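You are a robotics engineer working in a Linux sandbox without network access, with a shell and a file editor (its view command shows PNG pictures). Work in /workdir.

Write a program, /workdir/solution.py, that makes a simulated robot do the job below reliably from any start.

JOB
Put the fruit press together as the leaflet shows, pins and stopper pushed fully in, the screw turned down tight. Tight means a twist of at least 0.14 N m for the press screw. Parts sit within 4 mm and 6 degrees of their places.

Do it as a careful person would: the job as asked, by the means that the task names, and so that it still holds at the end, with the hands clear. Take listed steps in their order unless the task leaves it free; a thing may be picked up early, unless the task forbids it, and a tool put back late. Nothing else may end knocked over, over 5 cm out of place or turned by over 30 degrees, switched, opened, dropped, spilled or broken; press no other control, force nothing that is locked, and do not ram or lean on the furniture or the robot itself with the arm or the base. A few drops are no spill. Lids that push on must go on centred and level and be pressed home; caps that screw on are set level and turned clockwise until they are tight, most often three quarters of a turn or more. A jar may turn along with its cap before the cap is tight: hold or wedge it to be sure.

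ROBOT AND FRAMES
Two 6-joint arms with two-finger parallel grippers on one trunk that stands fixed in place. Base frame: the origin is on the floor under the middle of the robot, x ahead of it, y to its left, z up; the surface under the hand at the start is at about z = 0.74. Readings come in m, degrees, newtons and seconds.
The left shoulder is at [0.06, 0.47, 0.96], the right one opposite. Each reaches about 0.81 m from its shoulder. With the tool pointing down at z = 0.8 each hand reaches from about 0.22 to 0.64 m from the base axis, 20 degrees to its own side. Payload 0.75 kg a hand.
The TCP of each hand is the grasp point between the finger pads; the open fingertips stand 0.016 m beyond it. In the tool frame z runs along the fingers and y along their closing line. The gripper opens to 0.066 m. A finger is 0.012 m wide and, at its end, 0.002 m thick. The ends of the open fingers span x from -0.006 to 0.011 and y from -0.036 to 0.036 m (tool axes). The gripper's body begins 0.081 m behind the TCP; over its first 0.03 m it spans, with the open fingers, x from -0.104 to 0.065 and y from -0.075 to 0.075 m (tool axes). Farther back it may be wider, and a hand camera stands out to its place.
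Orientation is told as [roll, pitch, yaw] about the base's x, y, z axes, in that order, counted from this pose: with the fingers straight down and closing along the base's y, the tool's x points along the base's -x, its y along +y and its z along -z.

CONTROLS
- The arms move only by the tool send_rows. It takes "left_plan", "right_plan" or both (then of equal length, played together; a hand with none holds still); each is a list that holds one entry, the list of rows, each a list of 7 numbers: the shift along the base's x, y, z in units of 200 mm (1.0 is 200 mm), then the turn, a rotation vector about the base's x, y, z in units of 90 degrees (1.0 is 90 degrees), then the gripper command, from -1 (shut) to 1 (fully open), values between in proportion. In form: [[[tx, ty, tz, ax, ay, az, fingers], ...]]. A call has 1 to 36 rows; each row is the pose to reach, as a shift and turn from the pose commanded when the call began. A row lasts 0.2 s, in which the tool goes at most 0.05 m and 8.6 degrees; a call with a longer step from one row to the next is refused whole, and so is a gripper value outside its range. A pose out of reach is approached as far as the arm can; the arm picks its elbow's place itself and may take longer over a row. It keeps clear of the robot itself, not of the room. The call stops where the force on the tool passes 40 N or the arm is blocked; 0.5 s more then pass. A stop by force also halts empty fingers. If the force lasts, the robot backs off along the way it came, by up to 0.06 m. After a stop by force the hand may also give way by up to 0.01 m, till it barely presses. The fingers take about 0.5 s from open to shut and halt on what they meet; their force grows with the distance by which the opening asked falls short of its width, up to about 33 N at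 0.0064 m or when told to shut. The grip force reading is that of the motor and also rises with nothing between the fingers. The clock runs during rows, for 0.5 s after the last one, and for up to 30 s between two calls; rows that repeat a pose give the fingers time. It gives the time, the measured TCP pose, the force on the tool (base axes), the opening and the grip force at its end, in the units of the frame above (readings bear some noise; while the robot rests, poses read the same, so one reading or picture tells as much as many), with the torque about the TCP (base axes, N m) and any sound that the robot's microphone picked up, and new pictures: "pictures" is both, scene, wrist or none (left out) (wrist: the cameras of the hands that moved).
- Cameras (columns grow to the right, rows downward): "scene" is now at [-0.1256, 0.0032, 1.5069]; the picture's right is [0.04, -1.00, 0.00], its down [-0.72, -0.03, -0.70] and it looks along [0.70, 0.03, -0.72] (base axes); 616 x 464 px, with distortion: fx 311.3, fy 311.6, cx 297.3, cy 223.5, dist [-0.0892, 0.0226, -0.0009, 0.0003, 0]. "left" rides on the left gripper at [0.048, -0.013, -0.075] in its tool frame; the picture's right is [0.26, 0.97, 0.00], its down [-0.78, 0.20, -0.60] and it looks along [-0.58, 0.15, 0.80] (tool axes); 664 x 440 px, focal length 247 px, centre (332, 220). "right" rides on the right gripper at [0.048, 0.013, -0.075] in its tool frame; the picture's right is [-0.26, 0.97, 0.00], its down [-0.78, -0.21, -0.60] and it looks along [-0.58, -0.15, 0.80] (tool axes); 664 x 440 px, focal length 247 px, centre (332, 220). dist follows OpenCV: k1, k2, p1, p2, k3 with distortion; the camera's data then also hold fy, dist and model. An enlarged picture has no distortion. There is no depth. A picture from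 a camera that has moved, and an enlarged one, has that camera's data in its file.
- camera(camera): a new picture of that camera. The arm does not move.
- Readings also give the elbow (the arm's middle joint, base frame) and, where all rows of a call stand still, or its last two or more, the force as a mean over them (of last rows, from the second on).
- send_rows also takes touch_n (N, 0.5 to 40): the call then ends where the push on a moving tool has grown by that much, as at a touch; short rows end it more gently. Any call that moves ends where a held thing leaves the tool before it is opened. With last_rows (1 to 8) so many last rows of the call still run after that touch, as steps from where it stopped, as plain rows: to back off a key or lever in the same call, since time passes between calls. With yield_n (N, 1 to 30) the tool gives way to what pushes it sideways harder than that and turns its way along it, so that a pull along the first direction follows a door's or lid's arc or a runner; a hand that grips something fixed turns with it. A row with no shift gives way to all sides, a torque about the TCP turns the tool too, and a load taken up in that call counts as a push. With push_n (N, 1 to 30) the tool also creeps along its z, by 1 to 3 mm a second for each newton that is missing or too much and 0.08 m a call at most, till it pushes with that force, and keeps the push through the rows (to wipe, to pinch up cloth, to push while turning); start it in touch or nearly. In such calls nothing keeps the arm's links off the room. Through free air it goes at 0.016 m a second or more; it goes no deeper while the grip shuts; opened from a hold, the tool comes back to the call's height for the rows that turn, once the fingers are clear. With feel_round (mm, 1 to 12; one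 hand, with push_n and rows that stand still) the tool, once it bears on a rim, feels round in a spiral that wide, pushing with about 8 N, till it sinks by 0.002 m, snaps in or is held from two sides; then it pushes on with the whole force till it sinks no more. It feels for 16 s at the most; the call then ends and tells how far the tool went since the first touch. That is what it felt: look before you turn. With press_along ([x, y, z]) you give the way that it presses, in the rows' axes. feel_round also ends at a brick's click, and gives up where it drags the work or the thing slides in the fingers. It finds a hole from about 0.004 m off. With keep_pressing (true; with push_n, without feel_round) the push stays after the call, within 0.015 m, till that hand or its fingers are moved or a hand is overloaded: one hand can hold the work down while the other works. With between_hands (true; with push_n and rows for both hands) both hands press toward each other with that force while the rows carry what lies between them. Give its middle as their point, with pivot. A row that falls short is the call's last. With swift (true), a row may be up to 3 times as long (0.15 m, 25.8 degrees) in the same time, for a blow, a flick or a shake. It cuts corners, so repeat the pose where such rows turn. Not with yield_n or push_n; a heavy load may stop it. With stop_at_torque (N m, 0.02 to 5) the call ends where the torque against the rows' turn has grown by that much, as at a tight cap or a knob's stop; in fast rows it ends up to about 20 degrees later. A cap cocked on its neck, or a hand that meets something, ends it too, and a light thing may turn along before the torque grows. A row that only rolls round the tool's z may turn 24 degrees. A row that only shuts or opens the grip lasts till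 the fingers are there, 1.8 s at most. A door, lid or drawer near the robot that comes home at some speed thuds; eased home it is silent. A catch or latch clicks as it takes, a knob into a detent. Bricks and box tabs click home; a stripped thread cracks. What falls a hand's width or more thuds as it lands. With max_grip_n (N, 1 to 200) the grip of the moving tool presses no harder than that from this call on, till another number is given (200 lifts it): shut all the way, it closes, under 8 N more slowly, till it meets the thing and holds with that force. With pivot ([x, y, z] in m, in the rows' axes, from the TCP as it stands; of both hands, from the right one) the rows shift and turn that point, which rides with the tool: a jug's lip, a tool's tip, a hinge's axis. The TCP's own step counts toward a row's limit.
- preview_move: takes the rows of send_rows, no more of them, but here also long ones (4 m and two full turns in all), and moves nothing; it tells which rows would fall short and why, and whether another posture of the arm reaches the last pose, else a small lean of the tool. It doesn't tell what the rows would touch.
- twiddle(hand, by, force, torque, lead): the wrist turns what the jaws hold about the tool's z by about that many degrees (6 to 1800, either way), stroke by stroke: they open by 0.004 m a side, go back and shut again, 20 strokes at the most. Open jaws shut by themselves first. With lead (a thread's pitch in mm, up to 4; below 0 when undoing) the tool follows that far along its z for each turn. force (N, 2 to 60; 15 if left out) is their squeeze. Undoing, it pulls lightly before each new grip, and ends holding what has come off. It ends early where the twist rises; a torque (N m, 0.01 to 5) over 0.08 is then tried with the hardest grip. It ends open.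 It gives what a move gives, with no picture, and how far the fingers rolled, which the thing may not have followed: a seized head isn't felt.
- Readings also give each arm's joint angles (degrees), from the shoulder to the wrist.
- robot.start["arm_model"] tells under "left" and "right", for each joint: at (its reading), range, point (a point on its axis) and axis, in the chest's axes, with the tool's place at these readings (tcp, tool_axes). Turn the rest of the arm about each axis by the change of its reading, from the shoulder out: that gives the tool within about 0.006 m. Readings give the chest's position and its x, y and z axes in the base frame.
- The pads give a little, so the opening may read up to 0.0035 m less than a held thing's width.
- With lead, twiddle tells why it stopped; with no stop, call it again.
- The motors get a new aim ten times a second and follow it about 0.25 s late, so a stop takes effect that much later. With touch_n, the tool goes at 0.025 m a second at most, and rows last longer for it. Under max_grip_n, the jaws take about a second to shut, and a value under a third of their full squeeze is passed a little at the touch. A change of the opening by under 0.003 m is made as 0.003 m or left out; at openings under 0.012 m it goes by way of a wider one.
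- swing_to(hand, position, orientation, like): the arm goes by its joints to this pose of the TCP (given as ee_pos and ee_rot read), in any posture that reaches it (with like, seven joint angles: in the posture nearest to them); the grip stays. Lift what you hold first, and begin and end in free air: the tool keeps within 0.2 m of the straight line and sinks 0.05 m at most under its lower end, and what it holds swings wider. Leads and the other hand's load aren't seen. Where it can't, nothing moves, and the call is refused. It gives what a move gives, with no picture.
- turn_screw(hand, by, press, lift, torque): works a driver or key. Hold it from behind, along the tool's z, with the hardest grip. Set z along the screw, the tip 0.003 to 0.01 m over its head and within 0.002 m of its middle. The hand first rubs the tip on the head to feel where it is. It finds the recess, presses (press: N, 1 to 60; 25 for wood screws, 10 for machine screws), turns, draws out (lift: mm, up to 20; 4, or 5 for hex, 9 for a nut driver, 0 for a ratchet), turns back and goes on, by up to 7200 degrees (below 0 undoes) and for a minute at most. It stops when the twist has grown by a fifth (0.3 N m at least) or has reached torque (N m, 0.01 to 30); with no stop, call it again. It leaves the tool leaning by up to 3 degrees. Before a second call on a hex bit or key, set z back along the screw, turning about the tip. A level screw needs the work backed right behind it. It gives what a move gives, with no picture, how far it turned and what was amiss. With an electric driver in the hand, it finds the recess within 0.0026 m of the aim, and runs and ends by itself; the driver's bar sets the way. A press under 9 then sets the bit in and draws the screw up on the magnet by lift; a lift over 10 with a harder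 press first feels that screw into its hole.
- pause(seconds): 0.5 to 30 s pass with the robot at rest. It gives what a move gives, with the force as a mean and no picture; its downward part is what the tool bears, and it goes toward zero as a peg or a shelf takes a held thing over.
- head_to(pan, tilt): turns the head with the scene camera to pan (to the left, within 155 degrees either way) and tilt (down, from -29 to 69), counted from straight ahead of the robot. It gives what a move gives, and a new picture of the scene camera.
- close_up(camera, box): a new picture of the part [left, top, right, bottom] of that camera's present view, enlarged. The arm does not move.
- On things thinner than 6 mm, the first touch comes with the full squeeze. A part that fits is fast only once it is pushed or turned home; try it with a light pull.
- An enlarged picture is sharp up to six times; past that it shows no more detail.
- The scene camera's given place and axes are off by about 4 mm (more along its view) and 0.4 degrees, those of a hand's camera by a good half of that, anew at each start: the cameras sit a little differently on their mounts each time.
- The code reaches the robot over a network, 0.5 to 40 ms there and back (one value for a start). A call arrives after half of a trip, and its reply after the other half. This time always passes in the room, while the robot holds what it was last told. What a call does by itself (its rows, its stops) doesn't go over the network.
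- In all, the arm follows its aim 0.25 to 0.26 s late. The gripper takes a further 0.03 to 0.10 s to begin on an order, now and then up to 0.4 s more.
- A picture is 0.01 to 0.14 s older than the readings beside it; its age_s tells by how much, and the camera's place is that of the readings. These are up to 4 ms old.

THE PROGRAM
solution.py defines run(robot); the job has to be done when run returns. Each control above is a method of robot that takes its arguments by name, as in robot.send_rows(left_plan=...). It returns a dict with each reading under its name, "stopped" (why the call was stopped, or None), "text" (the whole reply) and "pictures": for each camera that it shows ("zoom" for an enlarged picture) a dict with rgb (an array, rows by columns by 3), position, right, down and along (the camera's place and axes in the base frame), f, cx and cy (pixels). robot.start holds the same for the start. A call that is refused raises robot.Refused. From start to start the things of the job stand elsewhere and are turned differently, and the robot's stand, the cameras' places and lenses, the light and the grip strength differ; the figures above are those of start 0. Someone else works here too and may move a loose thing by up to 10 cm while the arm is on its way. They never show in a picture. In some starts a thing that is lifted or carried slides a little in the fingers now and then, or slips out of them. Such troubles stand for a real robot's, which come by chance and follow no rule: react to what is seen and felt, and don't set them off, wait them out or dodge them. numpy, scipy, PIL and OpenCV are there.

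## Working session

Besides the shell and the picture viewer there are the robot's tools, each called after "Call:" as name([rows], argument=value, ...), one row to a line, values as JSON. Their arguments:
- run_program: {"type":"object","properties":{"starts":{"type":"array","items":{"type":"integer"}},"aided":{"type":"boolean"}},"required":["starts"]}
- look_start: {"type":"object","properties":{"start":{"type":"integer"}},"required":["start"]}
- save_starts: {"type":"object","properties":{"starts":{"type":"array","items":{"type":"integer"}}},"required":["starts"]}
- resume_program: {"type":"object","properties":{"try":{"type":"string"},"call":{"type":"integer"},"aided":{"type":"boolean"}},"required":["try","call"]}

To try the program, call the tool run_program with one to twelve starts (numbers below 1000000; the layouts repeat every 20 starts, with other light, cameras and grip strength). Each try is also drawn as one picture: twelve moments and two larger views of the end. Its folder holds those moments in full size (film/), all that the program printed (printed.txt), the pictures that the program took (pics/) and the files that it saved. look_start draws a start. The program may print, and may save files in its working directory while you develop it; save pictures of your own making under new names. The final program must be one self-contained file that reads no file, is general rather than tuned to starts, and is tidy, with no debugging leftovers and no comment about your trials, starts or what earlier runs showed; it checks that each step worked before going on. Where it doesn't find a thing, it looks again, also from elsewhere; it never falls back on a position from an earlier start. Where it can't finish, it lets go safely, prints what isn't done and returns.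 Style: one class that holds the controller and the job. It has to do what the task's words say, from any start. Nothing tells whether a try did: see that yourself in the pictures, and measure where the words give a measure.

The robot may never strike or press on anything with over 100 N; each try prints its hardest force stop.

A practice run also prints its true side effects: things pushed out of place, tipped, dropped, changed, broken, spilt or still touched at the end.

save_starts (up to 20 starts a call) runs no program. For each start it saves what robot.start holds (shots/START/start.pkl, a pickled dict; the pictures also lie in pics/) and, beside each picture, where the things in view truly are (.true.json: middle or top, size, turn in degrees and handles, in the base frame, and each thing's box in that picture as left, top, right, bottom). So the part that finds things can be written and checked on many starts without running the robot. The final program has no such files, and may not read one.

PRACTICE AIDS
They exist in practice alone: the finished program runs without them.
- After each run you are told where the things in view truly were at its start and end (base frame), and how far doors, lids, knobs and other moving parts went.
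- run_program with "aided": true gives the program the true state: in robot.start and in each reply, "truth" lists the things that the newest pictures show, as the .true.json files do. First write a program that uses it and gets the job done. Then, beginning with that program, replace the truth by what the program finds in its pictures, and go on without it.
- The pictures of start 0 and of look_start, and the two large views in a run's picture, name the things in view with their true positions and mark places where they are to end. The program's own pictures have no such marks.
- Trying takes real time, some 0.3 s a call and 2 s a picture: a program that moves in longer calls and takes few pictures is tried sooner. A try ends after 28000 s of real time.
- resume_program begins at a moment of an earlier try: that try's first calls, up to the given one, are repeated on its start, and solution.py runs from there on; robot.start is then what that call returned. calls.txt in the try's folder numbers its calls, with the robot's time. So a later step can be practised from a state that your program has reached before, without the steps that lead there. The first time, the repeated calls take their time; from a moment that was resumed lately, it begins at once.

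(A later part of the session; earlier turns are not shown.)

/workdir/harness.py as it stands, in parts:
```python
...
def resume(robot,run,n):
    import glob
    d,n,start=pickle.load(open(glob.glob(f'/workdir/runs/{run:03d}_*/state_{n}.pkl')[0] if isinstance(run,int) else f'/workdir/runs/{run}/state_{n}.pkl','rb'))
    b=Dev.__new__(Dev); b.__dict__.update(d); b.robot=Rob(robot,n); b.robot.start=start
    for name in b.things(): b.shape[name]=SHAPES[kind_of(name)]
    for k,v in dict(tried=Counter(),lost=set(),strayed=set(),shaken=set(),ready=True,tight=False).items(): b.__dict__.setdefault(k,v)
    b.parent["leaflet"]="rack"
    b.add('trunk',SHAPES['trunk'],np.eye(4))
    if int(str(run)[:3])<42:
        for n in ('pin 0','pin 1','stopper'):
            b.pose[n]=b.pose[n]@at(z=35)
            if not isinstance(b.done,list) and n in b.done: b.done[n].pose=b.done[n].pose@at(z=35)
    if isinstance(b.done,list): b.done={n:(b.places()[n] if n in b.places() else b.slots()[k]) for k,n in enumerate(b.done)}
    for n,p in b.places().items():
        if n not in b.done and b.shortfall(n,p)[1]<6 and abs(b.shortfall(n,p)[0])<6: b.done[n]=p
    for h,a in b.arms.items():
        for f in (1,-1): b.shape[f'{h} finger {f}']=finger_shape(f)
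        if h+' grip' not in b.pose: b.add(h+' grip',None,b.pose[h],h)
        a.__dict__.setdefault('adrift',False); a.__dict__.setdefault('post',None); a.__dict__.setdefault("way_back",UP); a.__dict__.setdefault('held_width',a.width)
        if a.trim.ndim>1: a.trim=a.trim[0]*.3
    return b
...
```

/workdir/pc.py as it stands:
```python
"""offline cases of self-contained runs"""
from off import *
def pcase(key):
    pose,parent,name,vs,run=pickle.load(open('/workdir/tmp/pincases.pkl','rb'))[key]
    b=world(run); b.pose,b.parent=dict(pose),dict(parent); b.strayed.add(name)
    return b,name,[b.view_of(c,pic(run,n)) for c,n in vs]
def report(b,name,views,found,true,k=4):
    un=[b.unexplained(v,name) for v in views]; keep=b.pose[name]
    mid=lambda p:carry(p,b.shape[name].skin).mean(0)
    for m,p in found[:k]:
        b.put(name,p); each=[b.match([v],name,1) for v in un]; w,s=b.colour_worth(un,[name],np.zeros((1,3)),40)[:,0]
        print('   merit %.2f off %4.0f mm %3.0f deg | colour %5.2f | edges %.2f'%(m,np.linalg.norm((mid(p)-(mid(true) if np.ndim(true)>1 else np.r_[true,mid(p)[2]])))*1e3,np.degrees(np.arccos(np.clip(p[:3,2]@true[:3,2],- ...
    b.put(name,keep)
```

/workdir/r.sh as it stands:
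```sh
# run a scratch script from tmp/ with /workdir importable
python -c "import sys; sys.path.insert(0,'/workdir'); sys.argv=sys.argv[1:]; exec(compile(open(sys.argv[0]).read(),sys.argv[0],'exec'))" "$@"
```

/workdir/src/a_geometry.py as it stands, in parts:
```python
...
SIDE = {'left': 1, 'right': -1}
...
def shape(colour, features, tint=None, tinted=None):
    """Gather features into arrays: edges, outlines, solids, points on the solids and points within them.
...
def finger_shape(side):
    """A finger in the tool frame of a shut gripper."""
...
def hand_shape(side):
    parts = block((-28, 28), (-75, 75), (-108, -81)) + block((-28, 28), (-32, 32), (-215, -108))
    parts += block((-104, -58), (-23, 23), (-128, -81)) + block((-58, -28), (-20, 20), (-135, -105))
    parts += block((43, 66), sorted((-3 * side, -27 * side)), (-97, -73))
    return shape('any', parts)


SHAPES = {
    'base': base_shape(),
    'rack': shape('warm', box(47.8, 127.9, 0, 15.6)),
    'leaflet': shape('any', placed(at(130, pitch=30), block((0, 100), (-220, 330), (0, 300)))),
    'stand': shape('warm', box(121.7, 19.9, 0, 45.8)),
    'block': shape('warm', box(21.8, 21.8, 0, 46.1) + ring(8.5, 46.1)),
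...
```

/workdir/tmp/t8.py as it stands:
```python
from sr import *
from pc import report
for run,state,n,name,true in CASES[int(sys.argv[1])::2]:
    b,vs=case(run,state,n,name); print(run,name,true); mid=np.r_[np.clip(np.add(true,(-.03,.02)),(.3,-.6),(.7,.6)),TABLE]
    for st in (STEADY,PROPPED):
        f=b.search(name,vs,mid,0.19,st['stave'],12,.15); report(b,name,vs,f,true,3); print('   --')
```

```bash
cd /workdir && python - <<'EOF'
s=open('harness.py').read()
s=s.replace("        for f in (1,-1): b.shape[f'{h} finger {f}']=finger_shape(f)\n","        for f in (1,-1): b.shape[f'{h} finger {f}']=finger_shape(f)\n        b.shape[h]=hand_shape(SIDE[h]); b.shape[h+' upper arm']=SHAPES['upper arm']; b.shape[h+' forearm']=SHAPES['forearm']\n")
open('harness.py','w').write(s)
EOF
(sh r.sh tmp/t8.py 0 > tmp/o0.txt & sh r.sh tmp/t8.py 1 > tmp/o1.txt; wait); cat tmp/o0.txt tmp/o1.txt | awk '/^049/{k=($0~/stave (2 \(0.503|5|3 \(0.52,|0)/)} k'; grep -E "INJECT|recognise|match (cap|plunger)|MARK" runs/050_*/out.txt | grep -v yoke | sed 's/runs.050_//; s/.out.txt//' | cut -c1-130 | grep -v "MARK mishap.*xx" | awk '!/MARK mishap/ || c[substr($0,1,6)]++<3'
```

```text
049_start0 stave 2 (0.503, 0.286)
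   merit 0.88 off    1 mm   0 deg | colour  1.00 | edges 0.88 0.95/76 0.76/57 0.82/61
   merit 0.87 off    1 mm   0 deg | colour  1.00 | edges 0.87 0.95/76 0.75/57 0.82/61
   merit 0.86 off    1 mm   0 deg | colour  1.00 | edges 0.87 0.93/76 0.76/57 0.81/61
   --
   merit 0.87 off    1 mm   0 deg | colour  1.00 | edges 0.87 0.95/76 0.75/57 0.82/61
   merit 0.77 off    0 mm   0 deg | colour  1.00 | edges 0.77 0.81/82 0.71/60 0.72/70
   merit 0.67 off    7 mm   0 deg | colour  1.00 | edges 0.72 0.76/75 0.62/59 0.69/55
   --
049_start1 stave 5 (0.728, 0.282)
   merit 0.96 off    9 mm   0 deg | colour  0.80 | edges 0.96 0.90/28 0.87/19 0.90/26
   merit 0.96 off    9 mm   0 deg | colour  0.67 | edges 0.95 0.90/27 0.82/19 0.90/27
   merit 0.86 off   14 mm   0 deg | colour  0.69 | edges 0.87 0.74/28 0.75/18 0.91/29
   --
   merit 0.45 off   29 mm   0 deg | colour  0.71 | edges 0.50 0.47/33 0.19/10 0.58/27
   merit 0.42 off   32 mm   0 deg | colour  0.95 | edges 0.42 0.51/31 0.28/14 0.33/32
   merit 0.37 off   36 mm   0 deg | colour  0.55 | edges 0.40 0.26/39 0.35/8 0.51/30
   --
049_start2 stave 3 (0.52, 0.22)
   merit 0.97 off    3 mm   0 deg | colour  0.94 | edges 0.96 0.90/85 0.96/66 0.95/52
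   merit 0.96 off    3 mm   0 deg | colour  0.94 | edges 0.96 0.91/85 0.96/66 0.95/52
   merit 0.88 off    9 mm   0 deg | colour  1.00 | edges 0.89 0.84/83 0.87/65 0.88/50
   --
   merit 0.84 off    3 mm   0 deg | colour  1.00 | edges 0.86 0.85/90 0.79/73 0.89/51
   merit 0.52 off   19 mm   0 deg | colour  0.67 | edges 0.51 0.51/78 0.54/73 0.42/62
   merit 0.52 off   17 mm   0 deg | colour  0.64 | edges 0.54 0.57/78 0.57/69 0.43/63
   --
049_start2 stave 0 (0.638, 0.518)
   merit 0.61 off   24 mm   0 deg | colour  0.82 | edges 0.61 0.77/77 0.00/0 0.18/30
   merit 0.60 off   12 mm   0 deg | colour  0.55 | edges 0.64 0.79/81 0.00/0 0.21/29
   merit 0.52 off   11 mm   0 deg | colour  0.61 | edges 0.53 0.67/84 0.00/0 0.13/31
   --
   merit 0.69 off    7 mm   0 deg | colour  0.75 | edges 0.69 0.79/66 0.00/0 0.33/22
   merit 0.68 off    8 mm   0 deg | colour  0.73 | edges 0.67 0.82/65 0.00/0 0.19/22
   merit 0.64 off   32 mm   0 deg | colour  0.83 | edges 0.62 0.76/58 0.00/0 0.32/30
   --
start0:== MARK ready 44 t 98.0 cpu 55
start0:58 INJECT plunger row 7 [ 0.38 -0.02  0.81]
start0:== MARK mishap 59 t 123.6 cpu 61
start0:72 match plunger 0.618 [ 0.37 -0.02  0.74] [0. 0. 1.]
start0:77 recognise plunger 0.699 0.699 403.523 0.72/195 0.67/189 0.68/190 [ 0.36 -0.02  0.74] [ 0. -0.  1.]
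start0:== MARK ready 77 t 153.4 cpu 75
start0:== MARK plunger 117 t 224.0 cpu 97
start0:134 INJECT cap row 5 [ 0.49 -0.24  0.78]
start0:== MARK mishap 135 t 266.6 cpu 106
start0:150 recognise cap 0.456 0.456 67.27 0.25/41 0.43/51 0.60/52 [ 0.48 -0.24  0.74] [0.02 0.02 1.  ]
start0:155 match cap 0.706 [ 0.48 -0.24  0.74] [0. 0. 1.]
start0:155 match cap 0.626 [ 0.48 -0.24  0.76] [ 0.02 -0.   -1.  ]
start0:160 recognise cap 0.503 0.503 75.096 0.49/42 0.53/52 0.44/51 [ 0.48 -0.24  0.74] [0.03 0.02 1.  ]
start0:== MARK ready 160 t 309.6 cpu 118
start0:== MARK cap 195 t 363.4 cpu 130
start0:== MARK mishap 218 t 402.0 cpu 135
start1:== MARK ready 44 t 98.0 cpu 58
start1:58 INJECT plunger row 1 [ 0.44 -0.16  0.78]
start1:== MARK mishap 59 t 122.5 cpu 63
start1:75 recognise plunger 0.559 0.559 368.987 0.64/194 0.35/230 0.69/232 [ 0.45 -0.14  0.74] [ 0. -0.  1.]
start1:81 match plunger 0.508 [ 0.45 -0.15  0.74] [0. 0. 1.]
start1:81 match plunger 0.503 [ 0.45 -0.15  0.74] [0. 0. 1.]
start1:81 match plunger 0.502 [ 0.45 -0.15  0.74] [0. 0. 1.]
start1:84 match plunger 0.733 [ 0.45 -0.15  0.74] [-0.  0.  1.]
start1:90 recognise plunger 0.703 0.703 464.122 0.72/192 0.72/230 0.67/232 [ 0.45 -0.15  0.74] [0. 0. 1.]
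start1:== MARK ready 90 t 186.7 cpu 99
start1:== MARK plunger 134 t 262.1 cpu 119
start1:150 INJECT cap row 5 [ 0.53 -0.29  0.81]
start1:== MARK mishap 151 t 302.8 cpu 127
start1:165 recognise cap 0.542 0.542 77.9 0.41/37 0.56/52 0.58/51 [ 0.53 -0.29  0.74] [-0.02  0.02  1.  ]
start1:== MARK ready 165 t 321.6 cpu 133
start1:== MARK cap 202 t 378.1 cpu 146
start1:== MARK mishap 224 t 414.9 cpu 152
start2:== MARK ready 49 t 98.7 cpu 56
start2:64 INJECT plunger row 16 [ 0.42 -0.05  0.86]
start2:== MARK mishap 65 t 128.7 cpu 61
start2:77 match plunger 0.553 [ 0.39 -0.02  0.79] [-0.93 -0.2  -0.3 ]
start2:83 recognise plunger 0.591 0.591 177.445 0.55/171 0.63/125 0.00/0 [ 0.39 -0.02  0.79] [-0.93 -0.19 -0.3 ]
start2:== MARK ready 83 t 162.5 cpu 78
start2:== MARK plunger 128 t 246.8 cpu 101
start2:145 INJECT cap row 3 [ 0.52 -0.26  0.77]
start2:== MARK mishap 146 t 289.4 cpu 108
start2:161 recognise cap 0.622 0.622 86.539 0.59/33 0.62/52 0.54/51 [ 0.52 -0.26  0.74] [-0.   -0.04  1.  ]
start2:== MARK ready 161 t 312.4 cpu 113
start2:== MARK cap 196 t 367.4 cpu 126
start2:== MARK mishap 218 t 407.8 cpu 131
start3:== MARK ready 44 t 99.7 cpu 58
start3:58 INJECT plunger row 4 [ 0.48 -0.06  0.82]
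start3:== MARK mishap 59 t 123.0 cpu 63
start3:72 match plunger 0.707 [ 0.32 -0.07  0.79] [-0.1  -0.94 -0.32]
start3:78 recognise plunger 0.454 0.454 174.22 0.38/176 0.26/67 0.62/137 [ 0.32 -0.07  0.79] [-0.1  -0.95 -0.3 ]
start3:78 match plunger 0.703 [ 0.32 -0.07  0.79] [-0.1  -0.94 -0.32]
start3:78 match plunger 0.698 [ 0.32 -0.07  0.79] [-0.09 -0.94 -0.32]
start3:84 match plunger 0.656 [ 0.32 -0.07  0.79] [-0.11 -0.95 -0.29]
start3:84 match plunger 0.622 [ 0.32 -0.07  0.79] [-0.12 -0.96 -0.27]
start3:84 match plunger 0.418 [ 0.32 -0.08  0.79] [0.1  0.95 0.3 ]
start3:90 recognise plunger 0.255 0.364 177.305 0.31/226 0.41/175 0.42/82 [ 0.32 -0.09  0.79] [0.1  0.94 0.32]
start3:102 match plunger 0.667 [ 0.32 -0.07  0.79] [-0.09 -0.94 -0.32]
start3:102 match plunger 0.661 [ 0.32 -0.07  0.79] [-0.09 -0.94 -0.32]
start3:102 match plunger 0.654 [ 0.32 -0.07  0.79] [-0.09 -0.94 -0.32]
start3:111 match plunger 0.432 [ 0.32 -0.08  0.79] [0.11 0.95 0.3 ]
start3:111 match plunger 0.423 [ 0.32 -0.08  0.79] [0.11 0.95 0.3 ]
start3:111 match plunger 0.418 [ 0.32 -0.08  0.79] [0.1  0.95 0.3 ]
start3:115 match plunger 0.103 [ 0.32 -0.07  0.79] [ 0.96 -0.27 -0.01]
start3:115 match plunger 0.098 [ 0.33 -0.09  0.78] [ 0.61 -0.64  0.47]
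start3:115 match plunger 0.095 [ 0.32 -0.09  0.79] [ 0.97 -0.25  0.03]
start3:132 match plunger 0.626 [ 0.32 -0.07  0.79] [-0.1  -0.94 -0.31]
start3:132 match plunger 0.614 [ 0.32 -0.07  0.79] [-0.1  -0.94 -0.31]
start3:132 match plunger 0.34 [ 0.32 -0.06  0.79] [-0.2  -0.97 -0.17]
start3:== MARK mishap 132 t 343.3 cpu 194
start3:143 match plunger 0.721 [ 0.32 -0.07  0.79] [-0.09 -0.94 -0.32]
start3:149 recognise plunger 0.423 0.423 145.773 0.45/174 0.14/34 0.45/134 [ 0.32 -0.07  0.79] [-0.1  -0.95 -0.31]
start3:149 match plunger 0.715 [ 0.32 -0.07  0.79] [-0.09 -0.94 -0.32]
start3:149 match plunger 0.701 [ 0.32 -0.07  0.79] [-0.09 -0.94 -0.32]
start3:155 match plunger 0.673 [ 0.32 -0.07  0.79] [-0.11 -0.95 -0.28]
start3:155 match plunger 0.408 [ 0.32 -0.08  0.79] [0.11 0.95 0.3 ]
start3:161 recognise plunger 0.28 0.37 178.757 0.33/226 0.38/175 0.45/79 [ 0.32 -0.09  0.79] [0.1  0.94 0.32]
start3:161 match plunger 0.402 [ 0.32 -0.06  0.8 ] [-0.18 -0.97 -0.16]
start3:166 recognise plunger 0.322 0.322 124.438 0.19/177 0.55/73 0.36/132 [ 0.32 -0.07  0.79] [-0.12 -0.96 -0.26]
start3:178 match plunger 0.668 [ 0.32 -0.07  0.79] [-0.09 -0.94 -0.32]
start3:178 match plunger 0.668 [ 0.32 -0.07  0.79] [-0.09 -0.94 -0.32]
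start3:178 match plunger 0.662 [ 0.32 -0.07  0.79] [-0.09 -0.94 -0.32]
start3:187 match plunger 0.42 [ 0.32 -0.08  0.79] [0.1  0.95 0.3 ]
start3:187 match plunger 0.404 [ 0.32 -0.08  0.79] [0.11 0.95 0.3 ]
start3:187 match plunger 0.401 [ 0.32 -0.08  0.79] [0.11 0.95 0.3 ]
start3:191 match plunger 0.125 [ 0.32 -0.09  0.79] [ 0.97 -0.26  0.  ]
start3:191 match plunger 0.113 [ 0.31 -0.09  0.79] [ 0.96 -0.28 -0.06]
start3:191 match plunger 0.112 [ 0.32 -0.08  0.79] [0.63 0.68 0.37]
start3:208 match plunger 0.685 [ 0.32 -0.07  0.79] [-0.1  -0.94 -0.31]
start3:208 match plunger 0.661 [ 0.32 -0.07  0.79] [-0.1  -0.94 -0.31]
start3:208 match plunger 0.361 [ 0.32 -0.06  0.79] [-0.2  -0.97 -0.17]
start3:213 recognise plunger 0.384 0.384 149.122 0.15/177 0.40/74 0.66/133 [ 0.32 -0.07  0.79] [-0.11 -0.95 -0.28]
start3:== MARK mishap 213 t 570.0 cpu 319
start3:225 match plunger 0.717 [ 0.32 -0.07  0.79] [-0.09 -0.94 -0.32]
start3:231 recognise plunger 0.497 0.497 170.0 0.62/173 0.71/35 0.23/130 [ 0.32 -0.07  0.8 ] [-0.1  -0.94 -0.32]
start3:231 match plunger 0.704 [ 0.32 -0.07  0.79] [-0.09 -0.94 -0.32]
start3:231 match plunger 0.696 [ 0.32 -0.07  0.79] [-0.09 -0.94 -0.32]
start3:237 match plunger 0.671 [ 0.32 -0.07  0.79] [-0.11 -0.95 -0.29]
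start3:237 match plunger 0.384 [ 0.32 -0.06  0.79] [-0.21 -0.97 -0.12]
start3:243 recognise plunger 0.252 0.252 93.945 0.21/177 0.15/63 0.38/128 [ 0.32 -0.06  0.79] [-0.15 -0.98 -0.15]
start3:243 match plunger 0.382 [ 0.32 -0.08  0.79] [0.1  0.95 0.3 ]
start3:248 recognise plunger 0.259 0.386 186.913 0.31/226 0.46/175 0.41/79 [ 0.32 -0.09  0.79] [0.1  0.94 0.32]
start3:260 match plunger 0.691 [ 0.32 -0.07  0.79] [-0.09 -0.94 -0.32]
start3:260 match plunger 0.682 [ 0.32 -0.07  0.79] [-0.09 -0.94 -0.32]
start3:260 match plunger 0.677 [ 0.32 -0.07  0.79] [-0.09 -0.94 -0.32]
start3:269 match plunger 0.583 [ 0.32 -0.07  0.79] [-0.11 -0.95 -0.28]
start3:269 match plunger 0.409 [ 0.32 -0.08  0.79] [0.11 0.95 0.3 ]
start3:269 match plunger 0.395 [ 0.32 -0.09  0.79] [0.1  0.95 0.3 ]
start3:273 match plunger 0.119 [ 0.32 -0.09  0.79] [ 0.97 -0.26  0.04]
start3:273 match plunger 0.109 [ 0.31 -0.09  0.79] [ 0.98 -0.15  0.1 ]
start3:273 match plunger 0.104 [ 0.32 -0.07  0.79] [ 0.96 -0.28 -0.01]
start3:290 match plunger 0.687 [ 0.32 -0.07  0.79] [-0.1  -0.94 -0.31]
start3:290 match plunger 0.68 [ 0.32 -0.07  0.79] [-0.1  -0.94 -0.31]
start3:290 match plunger 0.361 [ 0.32 -0.06  0.79] [-0.2  -0.97 -0.17]
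```

```bash
cd /workdir && wc -l src/*.py
```

```text
   583 src/a_geometry.py
   258 src/b_vision.py
   151 src/c_search.py
   319 src/d_motion.py
   184 src/e_survey.py
   434 src/f_handling.py
   397 src/g_job.py
  2326 total
```

```bash
cd /workdir && cat src/e_survey.py src/c_search.py
```

```text
    # ------------------------------------------------------------ finding things

    def bounds(self, *names):
        return np.concatenate([carry(self.pose[name], self.shape[name].skin) for name in names])

    def grounded(self, name, pose):
        """The pose of a thing that has sunk from this one down to the table."""
        return shifted(pose, (TABLE - carry(pose, self.shape[name].skin)[:, 2].min()) * UP)

    def aim_head(self, pan, tilt):
        picture = self.note(self.robot.head_to(pan=pan, tilt=tilt))['pictures']['scene']
        left, _, right = np.linalg.svd(np.array([picture['right'], picture['down'], picture['along']]).T)
        self.add('scene camera', None, pose_of(picture['position'], left @ right))

    def look_about(self, middle):
        """A view of the table round a point from the scene camera."""
        return self.look('scene', middle + np.array([(x, y, z) for x, z in ((-0.27, 0), (0.2, 0.16))
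                                                     for y in (-0.26, 0.26)]))

    def watch(self, name, points=None):
        """Close views of a thing, or of these points, from the scene camera and from the hands that are parked."""
        points = self.bounds(name) if points is None else points
        views = [self.look('scene', points)]
        for hand, arm in self.arms.items():
            if not self.is_parked(hand):
                continue
            if arm.post is not None:
                self.put(hand, arm.post)
            elif self.fit([self.look(hand)], {hand: 1.5 * self.hand_spread(hand)}, self.others(name)).overall < 0.45:
                continue
            views.append(self.look(hand, points))
            self.fit(views[-1:], {hand: spread(0.3, 0.08)}, self.others(name))
            arm.post = self.pose[hand]
        return views

    def look_down(self, middle):
        """A view round a point from the camera of a hand, with as little as can be in the way."""
        obstacles, options = self.solids(self.things()), []
        targets = middle + 0.015 * np.array([(1, 0, 1), (-1, 0, 1), (0, 1, 1), (0, -1, 1)])
        for hand in SIDE:
            hull, mount = self.hull(hand, OPEN), inverse(self.pose[hand]) @ self.pose[f'{hand} camera']
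            distance = np.linalg.norm(middle - SHOULDER[hand])
            options.append(Record(cost=99 + distance, hand=hand, pose=self.park_pose(hand)))
            for swing, back, (height, tilt) in product((0, 40, -40), (0, 0.05, 0.1, 0.15, 0.25),
                                                       ((0.2, 45), (0.2, 65), (0.28, 45), (0.36, 55))):
                heading = bearing(middle - SHOULDER[hand]) + swing
                pose = pose_of(middle + turn('z', heading) @ (-back, 0, height), tool_axes(heading, tilt, 180))
                cost = self.strain(hand, pose, hull, obstacles) + 8 * np.hypot(back, height) + abs(swing) / 200
                if cost < np.inf:
                    cost += 5 * hidden(targets, (pose @ mount)[:3, 3], *obstacles).mean()
                options.append(Record(cost=cost, hand=hand, pose=pose))
        best = cheapest(options)
        self.park(OTHER[best.hand])
        self.arms[best.hand].grip = OPEN
        self.travel(best.hand, best.pose)
        view = self.look(best.hand)
        self.locate_hand(best.hand, [view])
        return view

    def survey(self, attempt):
        """Find all things on the table with the scene camera, turned a little differently at each attempt."""
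        self.aim_head(2 + 7 * wrapped(attempt, 3), 42 + attempt % 4)
        roots = ('base', 'rack', 'stand', 'block', 'cradle', 'plunger', 'cap', 'wide hoop', 'narrow hoop')
        for name in roots:
            self.add(name, SHAPES[name], at())
        for name, (holder, pose) in HOLDERS.items():
            self.add(name, SHAPES[kind_of(name)], pose, holder)
        self.add('leaflet', SHAPES['leaflet'], at(), 'rack')
        views = [self.look_about(middle) for middle in BANDS]
        for name in roots:
            stances = [at()] if name in GRASPS else FACING
            matches = [match for view, middle in zip(views, BANDS)
                       for match in self.search(name, [view], middle, (0.22, 0.19), stances, 4)]
            merit, pose = max(matches, key=lambda match: match[0], default=(0, shifted(at(), BANDS[1])))
            self.say('survey', name, merit, pose[:3, 3])
            if merit < 0.2 and name not in GRASPS:
                raise RuntimeError(f'the {name} is not seen')
            if merit < 0.2:
                self.lost.add(name)
                self.strayed.add(name)
            self.put(name, pose)
        views = [self.look('scene', self.bounds(*self.visible(name))) for name in roots]
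        for _ in range(2):
            free = {name: spread((3, 3, 0), (0, 0, 2)) for name in roots}
            self.fit(views, {'scene camera': spread(4, 0.4), **free}, hunt=False)

    def calibrate(self, hand):
        """Find how the hand's camera sits from its fingers, and the arm's error from views of the base."""
        camera, fingers = f'{hand} camera', [f'{hand} finger {finger}' for finger in (1, -1)]
        base = self.pose['base'][:3, 3]
        heading = bearing(base - SHOULDER[hand])
        for k, (swing, tilt, roll) in enumerate(((0, 45, 0), (35, 50, 0), (-30, 30, 180), (10, 60, 0))):
            axes = tool_axes(heading + SIDE[hand] * swing, tilt, roll)
            place = base + 0.3 * UP - (0.1, 0.1, 0.16, 0.1)[k] * unit([*(base - SHOULDER[hand])[:2], 0])
            self.travel(hand, pose_of(place, axes))
            if k < 3:
                self.set_fingers(hand, (OPEN, 0.036, OPEN)[k])
            view = self.look(hand)
            if k < 3:
                mount = spread((1.5, 1.5, 3) if k == 0 else (0.7, 0.7, 1.5), 0.1, self.pose[camera][:3, :3])
                self.fit([view], {camera: mount}, fingers)
            self.fit([view], {hand: self.hand_spread(hand)})
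            self.locate_hand(hand, [view])

    def comb(self, name, middle, reach, stances, closely):
        """The best matches for a lost thing round a point, from the cameras at rest and, if closely, a hand above."""
        self.put(name, at())
        self.clear_view()
        views = [self.look_down(middle)] if closely else []
        half = reach + np.ptp(self.shape[name].skin, axis=0).max() / 2
        views += self.watch(name, middle + half * np.array(list(product((-1, 1), (-1, 1), (0, 0.4)))))
        return self.search(name, views, middle, reach, stances, 12, 0.15)[:3]

    def leads(self, name, known):
        """Poses at which a lost thing may be: tipped, or fallen straight down, or round about, or anywhere."""
        guesses = [known] + [shifted(self.grounded(name, known), rise * UP) for rise in np.arange(0, 0.13, 0.006)]
        guesses += [known @ at(yaw=yaw) @ at(pitch=tip) @ at(yaw=-yaw) for yaw in (0, 90, 180, 270) for tip in (9, 18)]
        views = self.watch(name, np.concatenate([carry(pose, self.shape[name].skin) for pose in guesses]))
        if self.review([self.unexplained(view, name) for view in views], name, guesses, 1).overall > 0.45:
            yield self.pose[name]
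        near = np.r_[np.clip(known[:2, 3], (0.3, -0.6), (0.7, 0.6)), TABLE]
        steady, propped = STEADY.get(kind_of(name), FACING), PROPPED.get(kind_of(name), [])
        for middles, reach, stances, closely in (([near], 0.19, steady, False), ([near], 0.19, propped, False),
                                                 (BANDS, 0.19, steady, False), (BANDS, 0.19, propped, False),
                                                 ([near], 0.12, steady + propped, True), (BANDS, 0.19, steady, True)):
            matches = [match for middle in middles for match in self.comb(name, middle, reach, stances, closely)]
            for merit, pose in sorted(matches, key=lambda match: -match[0])[:3]:
                self.say('match', name, merit, pose[:3, 3], pose[:3, 2])
                if merit > 0.35:
                    yield pose

    def recognise(self, name, pose):
        """Look closely at a pose from several sides. Tells whether all views that should show the thing do so."""
        points = carry(pose, self.shape[name].skin)
        self.clear_view()
        self.put(name, at())
        views = [self.look('scene', points)]
        views += [self.look(self.look_down(points.mean(axis=0)).camera, points), *self.watch(name, points)[1:]]
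        views = [self.unexplained(view, name) for view in views]
        self.review(views, name, twins(kind_of(name), pose), 1)
        each = [self.match([view], name, 1) for view in views]
        self.say('recognise', name, self.merit(views, name, each), *['%.2f/%d' % (one.overall, one.shown) for one in each], self.pose[name][:3, 3], self.pose[name][:3, 2])
        return self.merit(views, name, each) > 0.48 and all(one.overall > 0.35 or one.shown < 25 for one in each)

    def find(self, name):
        """Find a thing that is not where it was."""
        known, refuted = self.pose[name], []
        self.clear_view()
        self.parent[name] = None
        self.strayed.add(name)
        try:
            for pose in self.leads(name, known):
                if all(max(np.divide(gap(pose, other), (5, 10))) > 1 for other in refuted):
                    if self.recognise(name, pose):
                        known = self.pose[name]
                        return
                    refuted.append(pose)
            raise RuntimeError(f'the {name} is not found')
        finally:
            self.put(name, known)

    def take_stock(self):
        """See that every thing is where it is known to be, and find those that are not."""
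        self.clear_view()
        overview = [self.look_about(middle) for middle in BANDS]
        glance = self.fit(overview, {'scene camera': spread(0.1, 0.01)}, hunt=False)
        self.say('glance', *['%s %.2f/%d' % (n, glance.share[n], glance.amount[n]) for n in glance.share if glance.share[n] < 0.6])
        for name in sorted(self.things(), key=lambda name: name in self.lost):
            if name in self.lost & self.strayed:
                self.find(name)
            elif name in self.lost or glance.share[name] < 0.5 and glance.amount[name] > 10:
                self.clear_view()
                views = self.watch(name)
                result = self.review(views, name, postures(kind_of(name), self.pose[name]))
                self.say('stock', name, result.overall, result.shown)
                if result.overall < 0.5 and (result.shown > 30 or name in self.lost):
                    self.lost.add(name)
                    self.find(name)
            self.lost.discard(name)
        gone = [name for name, place in self.done.items() if max(self.shortfall(name, place)[:2]) > 10]
        if gone:
            self.done = {name: place for name, place in self.done.items() if name not in gone}
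            raise RuntimeError(f'the {gone[0]} has left its place')

    def looseness(self, name):
        """The twists by which a thing that nothing holds may be off its known pose."""
        sizes = LOOSENESS.get(kind_of(name), (1.2, (1.5, 1.5, 0)))
        if name in self.strayed:
            sizes = 2.5, max(3, 0.3 / np.ptp(self.shape[name].skin, axis=0).max())
        return spread(*sizes if kind_of(name) in GRASPS else ((1, 1, 0), (0, 0, 0.5)), self.pose[name][:3, :3])

    def match(self, views, name, leeway=0):
        """How well a body meets the views where it is known to be, give or take so many millimetres."""
        pose = self.pose[name]
        result = self.fit(views, {name: spread(leeway + 0.01, leeway / 3 + 0.01)}, self.visible(name), hunt=leeway > 0)
        self.put(name, pose)
        return result

    def review(self, views, name, guesses, enough=0.8):
        """Fit a thing from each of these poses, keep the best fit and return it."""
        found = []
        for pose in guesses:
            self.put(name, pose)
            result = self.fit(views, {name: self.looseness(name)}, self.visible(name))
            found.append((result.evidence - 2 * bool(found), result, self.pose[name]))
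            if result.overall > enough and result.met > 40:
                break
        _, result, pose = max(found, key=lambda match: match[0])
        self.put(name, pose)
        return result

    def render(self, view, names):
        """For each pixel of a view, which of these bodies it shows (-1 for none) and how far away that is."""
        eye, coarse = self.pose[view.eye], view.size // 3
        where = np.stack(np.meshgrid(*map(np.arange, coarse)), axis=-1).reshape(-1, 2)
        slopes = ((where + 0.5) * view.size / coarse - 0.5 - view.centre) / view.f
        far = carry(eye, 2 * np.c_[slopes, np.ones(len(where))])
        ray, solid, share = crossings(far, eye[:3, 3], *self.solids(names))
        bodies = np.repeat(np.arange(len(names)), [len(self.shape[name].sizes) for name in names])
        order, maps = np.argsort(share), np.full((len(where), 2), (-1, 2), np.float32)
        maps[ray[order]] = np.c_[bodies[solid], 2 * (1 - share)][order]
        maps = cv2.resize(maps.reshape(*coarse[::-1], 2), view.size.tolist(), interpolation=cv2.INTER_NEAREST_EXACT)
        return maps[..., 0], maps[..., 1]

    def unexplained(self, view, name):
        """The view without the edges of other things, with the depth that they leave free and the colours' worth.

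        A colour speaks for the thing where no other thing accounts for it, and its lack speaks against it.
        """
        screens = [body for body in self.screens(view) if body not in self.family(name)]
        owner, depth = self.render(view, screens)
        if view.camera in SIDE:
            depth = depth * ~self.finger_mask(view)
        known = (cv2.morphologyEx(owner, cv2.MORPH_GRADIENT, np.ones((4, 4))) > 0).astype(np.uint8)
        seen = self.samples(view, self.others(name))
        ends = np.stack([seen.where - 0.6 * seen.steps, seen.where + 0.6 * seen.steps], axis=1)
        cv2.polylines(known, list(ends.round().astype(np.int32)), False, 1, 3)
        light = view.image.sum(axis=2)
        usual = {colour: np.zeros_like(light) for colour in view.colours}
        for index in np.unique(owner[owner >= 0]).astype(int):
            usual[self.shape[screens[index]].tint][owner == index] = np.percentile(light[owner == index], 70)
        worth = {colour: np.where(mask, light > 1.25 * cv2.dilate(usual[colour], np.ones((7, 7))), -1.5)
                 for colour, mask in view.colours.items()}
        worth['brass'][view.colours['warm'] & ~view.colours['brass']] = -0.5
        gates = {colour: gate & (known == 0) for colour, gate in view.gates.items()}
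        return Record(**vars(view) | {'maps': {}, 'known': known > 0, 'gates': gates, 'depth': depth, 'worth': worth})

    def relief(self, name, corner, size):
        """How high the other things rise over the table, in square cells that begin at a corner."""
        cells = np.stack(np.meshgrid(*[np.arange(0, side, CELL) for side in size], [0], indexing='ij'), axis=-1)
        heights = np.zeros(cells.shape[:2])
        for frame, sizes in zip(*self.solids([thing for thing in self.others(name) if thing != 'leaflet'])):
            inside = distances(cells.reshape(-1, 3) + [*corner, frame[2, 3]], frame[None], sizes[None]) < -MM
            top = frame[2, 3] + abs(frame[2, :3]) @ sizes[:3] - TABLE
            heights = np.maximum(heights, top * inside.reshape(heights.shape))
        return heights

    def search(self, name, views, middle, reach, stances, tries, highest=MM):
        """Look for a thing that rests in one of these stances on whatever lies within reach of the middle.

        Returns the best matches, each as its merit and its pose. The model is left as it was.
        """
        known, family = self.pose[name], self.visible(name)
        self.put(name, at())
        views, border = [self.unexplained(view, name) for view in views], np.add(reach, (0.16, 0.16))
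        heights = self.relief(name, middle[:2] - border, 2 * border)
        step = np.clip(3 * np.linalg.norm(self.pose[views[0].eye][:3, 3] - middle) / views[0].f, 0.003, 0.005)
        ticks = [np.arange(-half, half + 1e-6, step) for half in np.broadcast_to(reach, 2)]
        grid = np.stack(np.meshgrid(*ticks, [0]), axis=-1).reshape(-1, 3)
        leads = []
        for stance in stances:
            self.put(name, shifted(stance, middle))
            feet = self.random.permutation(self.bounds(name) - middle)[:50]
            under = np.clip((feet[:, :2] + grid[:, None, :2] + border) / CELL + 0.5, 0, np.subtract(heights.shape, 1))
            rise = np.maximum(heights[tuple(under.astype(int).T)].T - feet[:, 2], 0).max(axis=1)
            shifts = (grid + rise[:, None] * UP)[rise < highest]
            for count, kept in ((6, 900), (40, 300)):
                colour = self.colour_worth(views, family, shifts, count)[0]
                best = np.argsort(-colour)[:kept if colour.any() else None]
                shifts, colour = shifts[best], colour[best]
            if len(shifts):
                score = colour + 4 * np.mean([self.edge_worth(view, family, shifts) for view in views], axis=0)
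                leads += [(score[k] - 2 * shifts[k, 2], shifted(self.pose[name], shifts[k]))
                          for k in np.argsort(-score)[:100]]
        leads.sort(key=lambda lead: -lead[0])
        tried, found, around = [], [], self.solids([thing for thing in self.others(name) if thing != 'leaflet'])
        for _, pose in leads:
            if len(tried) < tries and all(max(np.divide(gap(pose, other), (12, 25))) > 1 for other in tried):
                tried.append(pose)
                self.put(name, pose)
                doubt = spread((3, 3, 0), (0, 0, 6 * (len(stances) > 1))) if pose[2, 2] > 0.999 else spread(3, 7)
                merit = self.merit(views, name, [self.fit(views, {name: doubt}, family)])
                merit *= np.clip(1.6 + self.room(self.bounds(name), around) / 0.005, 0, 1)
                found.append((merit, self.pose[name]))
        self.put(name, known)
        return sorted(found, key=lambda match: -match[0])

    def merit(self, views, name, results):
        """How well a thing, fitted with these results, accounts for the edges and colours of the views."""
        met, shown = np.sum([(result.met, result.shown) for result in results], axis=0)
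        worth, share = self.colour_worth(views, self.visible(name), np.zeros((1, 3)), 40)[:, 0]
        return met / max(shown + 3, 40) * (np.clip(0.6 + 0.6 * worth / share, 0, 1) if share else 1)

    def in_sight(self, view, points):
        """Where points lie in a view, and whether nothing else hides them."""
        where, depth = self.project(view, points)
        framed = ((where > 0) & (where < view.size)).all(axis=-1)
        return where, framed & (depth < pixels(view.depth, where) + 0.005)

    def colour_worth(self, views, names, shifts, count):
        """For each shift of these bodies, the mean worth of the colours within them, and the share in sight."""
        sums = []
        for tint in {self.shape[name].tint for name in names} - {'any'}:
            core = np.concatenate([carry(self.pose[name], self.shape[name].core) for name in names
                                   if self.shape[name].tint == tint])
            core = core[np.unique(np.linspace(0, len(core) - 1, count).astype(int))] + shifts[:, None]
            for view in views:
                where, shown = self.in_sight(view, core)
                sums.append([(shown * pixels(view.worth[tint], where)).mean(axis=1), shown.mean(axis=1)])
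        return np.mean(sums, axis=0) if sums else np.zeros((2, len(shifts)))

    def edge_worth(self, view, names, shifts):
        """For each shift of these bodies, the share of their edges that lie on edges of the view, less chance."""
        eye = self.pose[view.eye][:3, 3] - np.median(shifts, axis=0)
        worth = []
        for name in names:
            points, steps = self.outline(name, eye)
            chosen = self.random.permutation(np.flatnonzero(~hidden(points, eye, *self.solids(names))))
            chosen = chosen[:max(20, 90 // len(names))]
            where, shown = self.in_sight(view, points[chosen] + shifts[:, None])
            along = self.project(view, points[chosen] + steps[chosen] + shifts[:, None])[0] - where
            gaps = self.edge_gaps(view, self.shape[name].colour, where, along[..., ::-1] * (1, -1))
            worth.append(shown * (1 / (1 + (gaps / 2.5) ** 2) - 0.15))
        return np.concatenate(worth, axis=1).sum(axis=1) / (1 + sum(part.shape[1] for part in worth))
```

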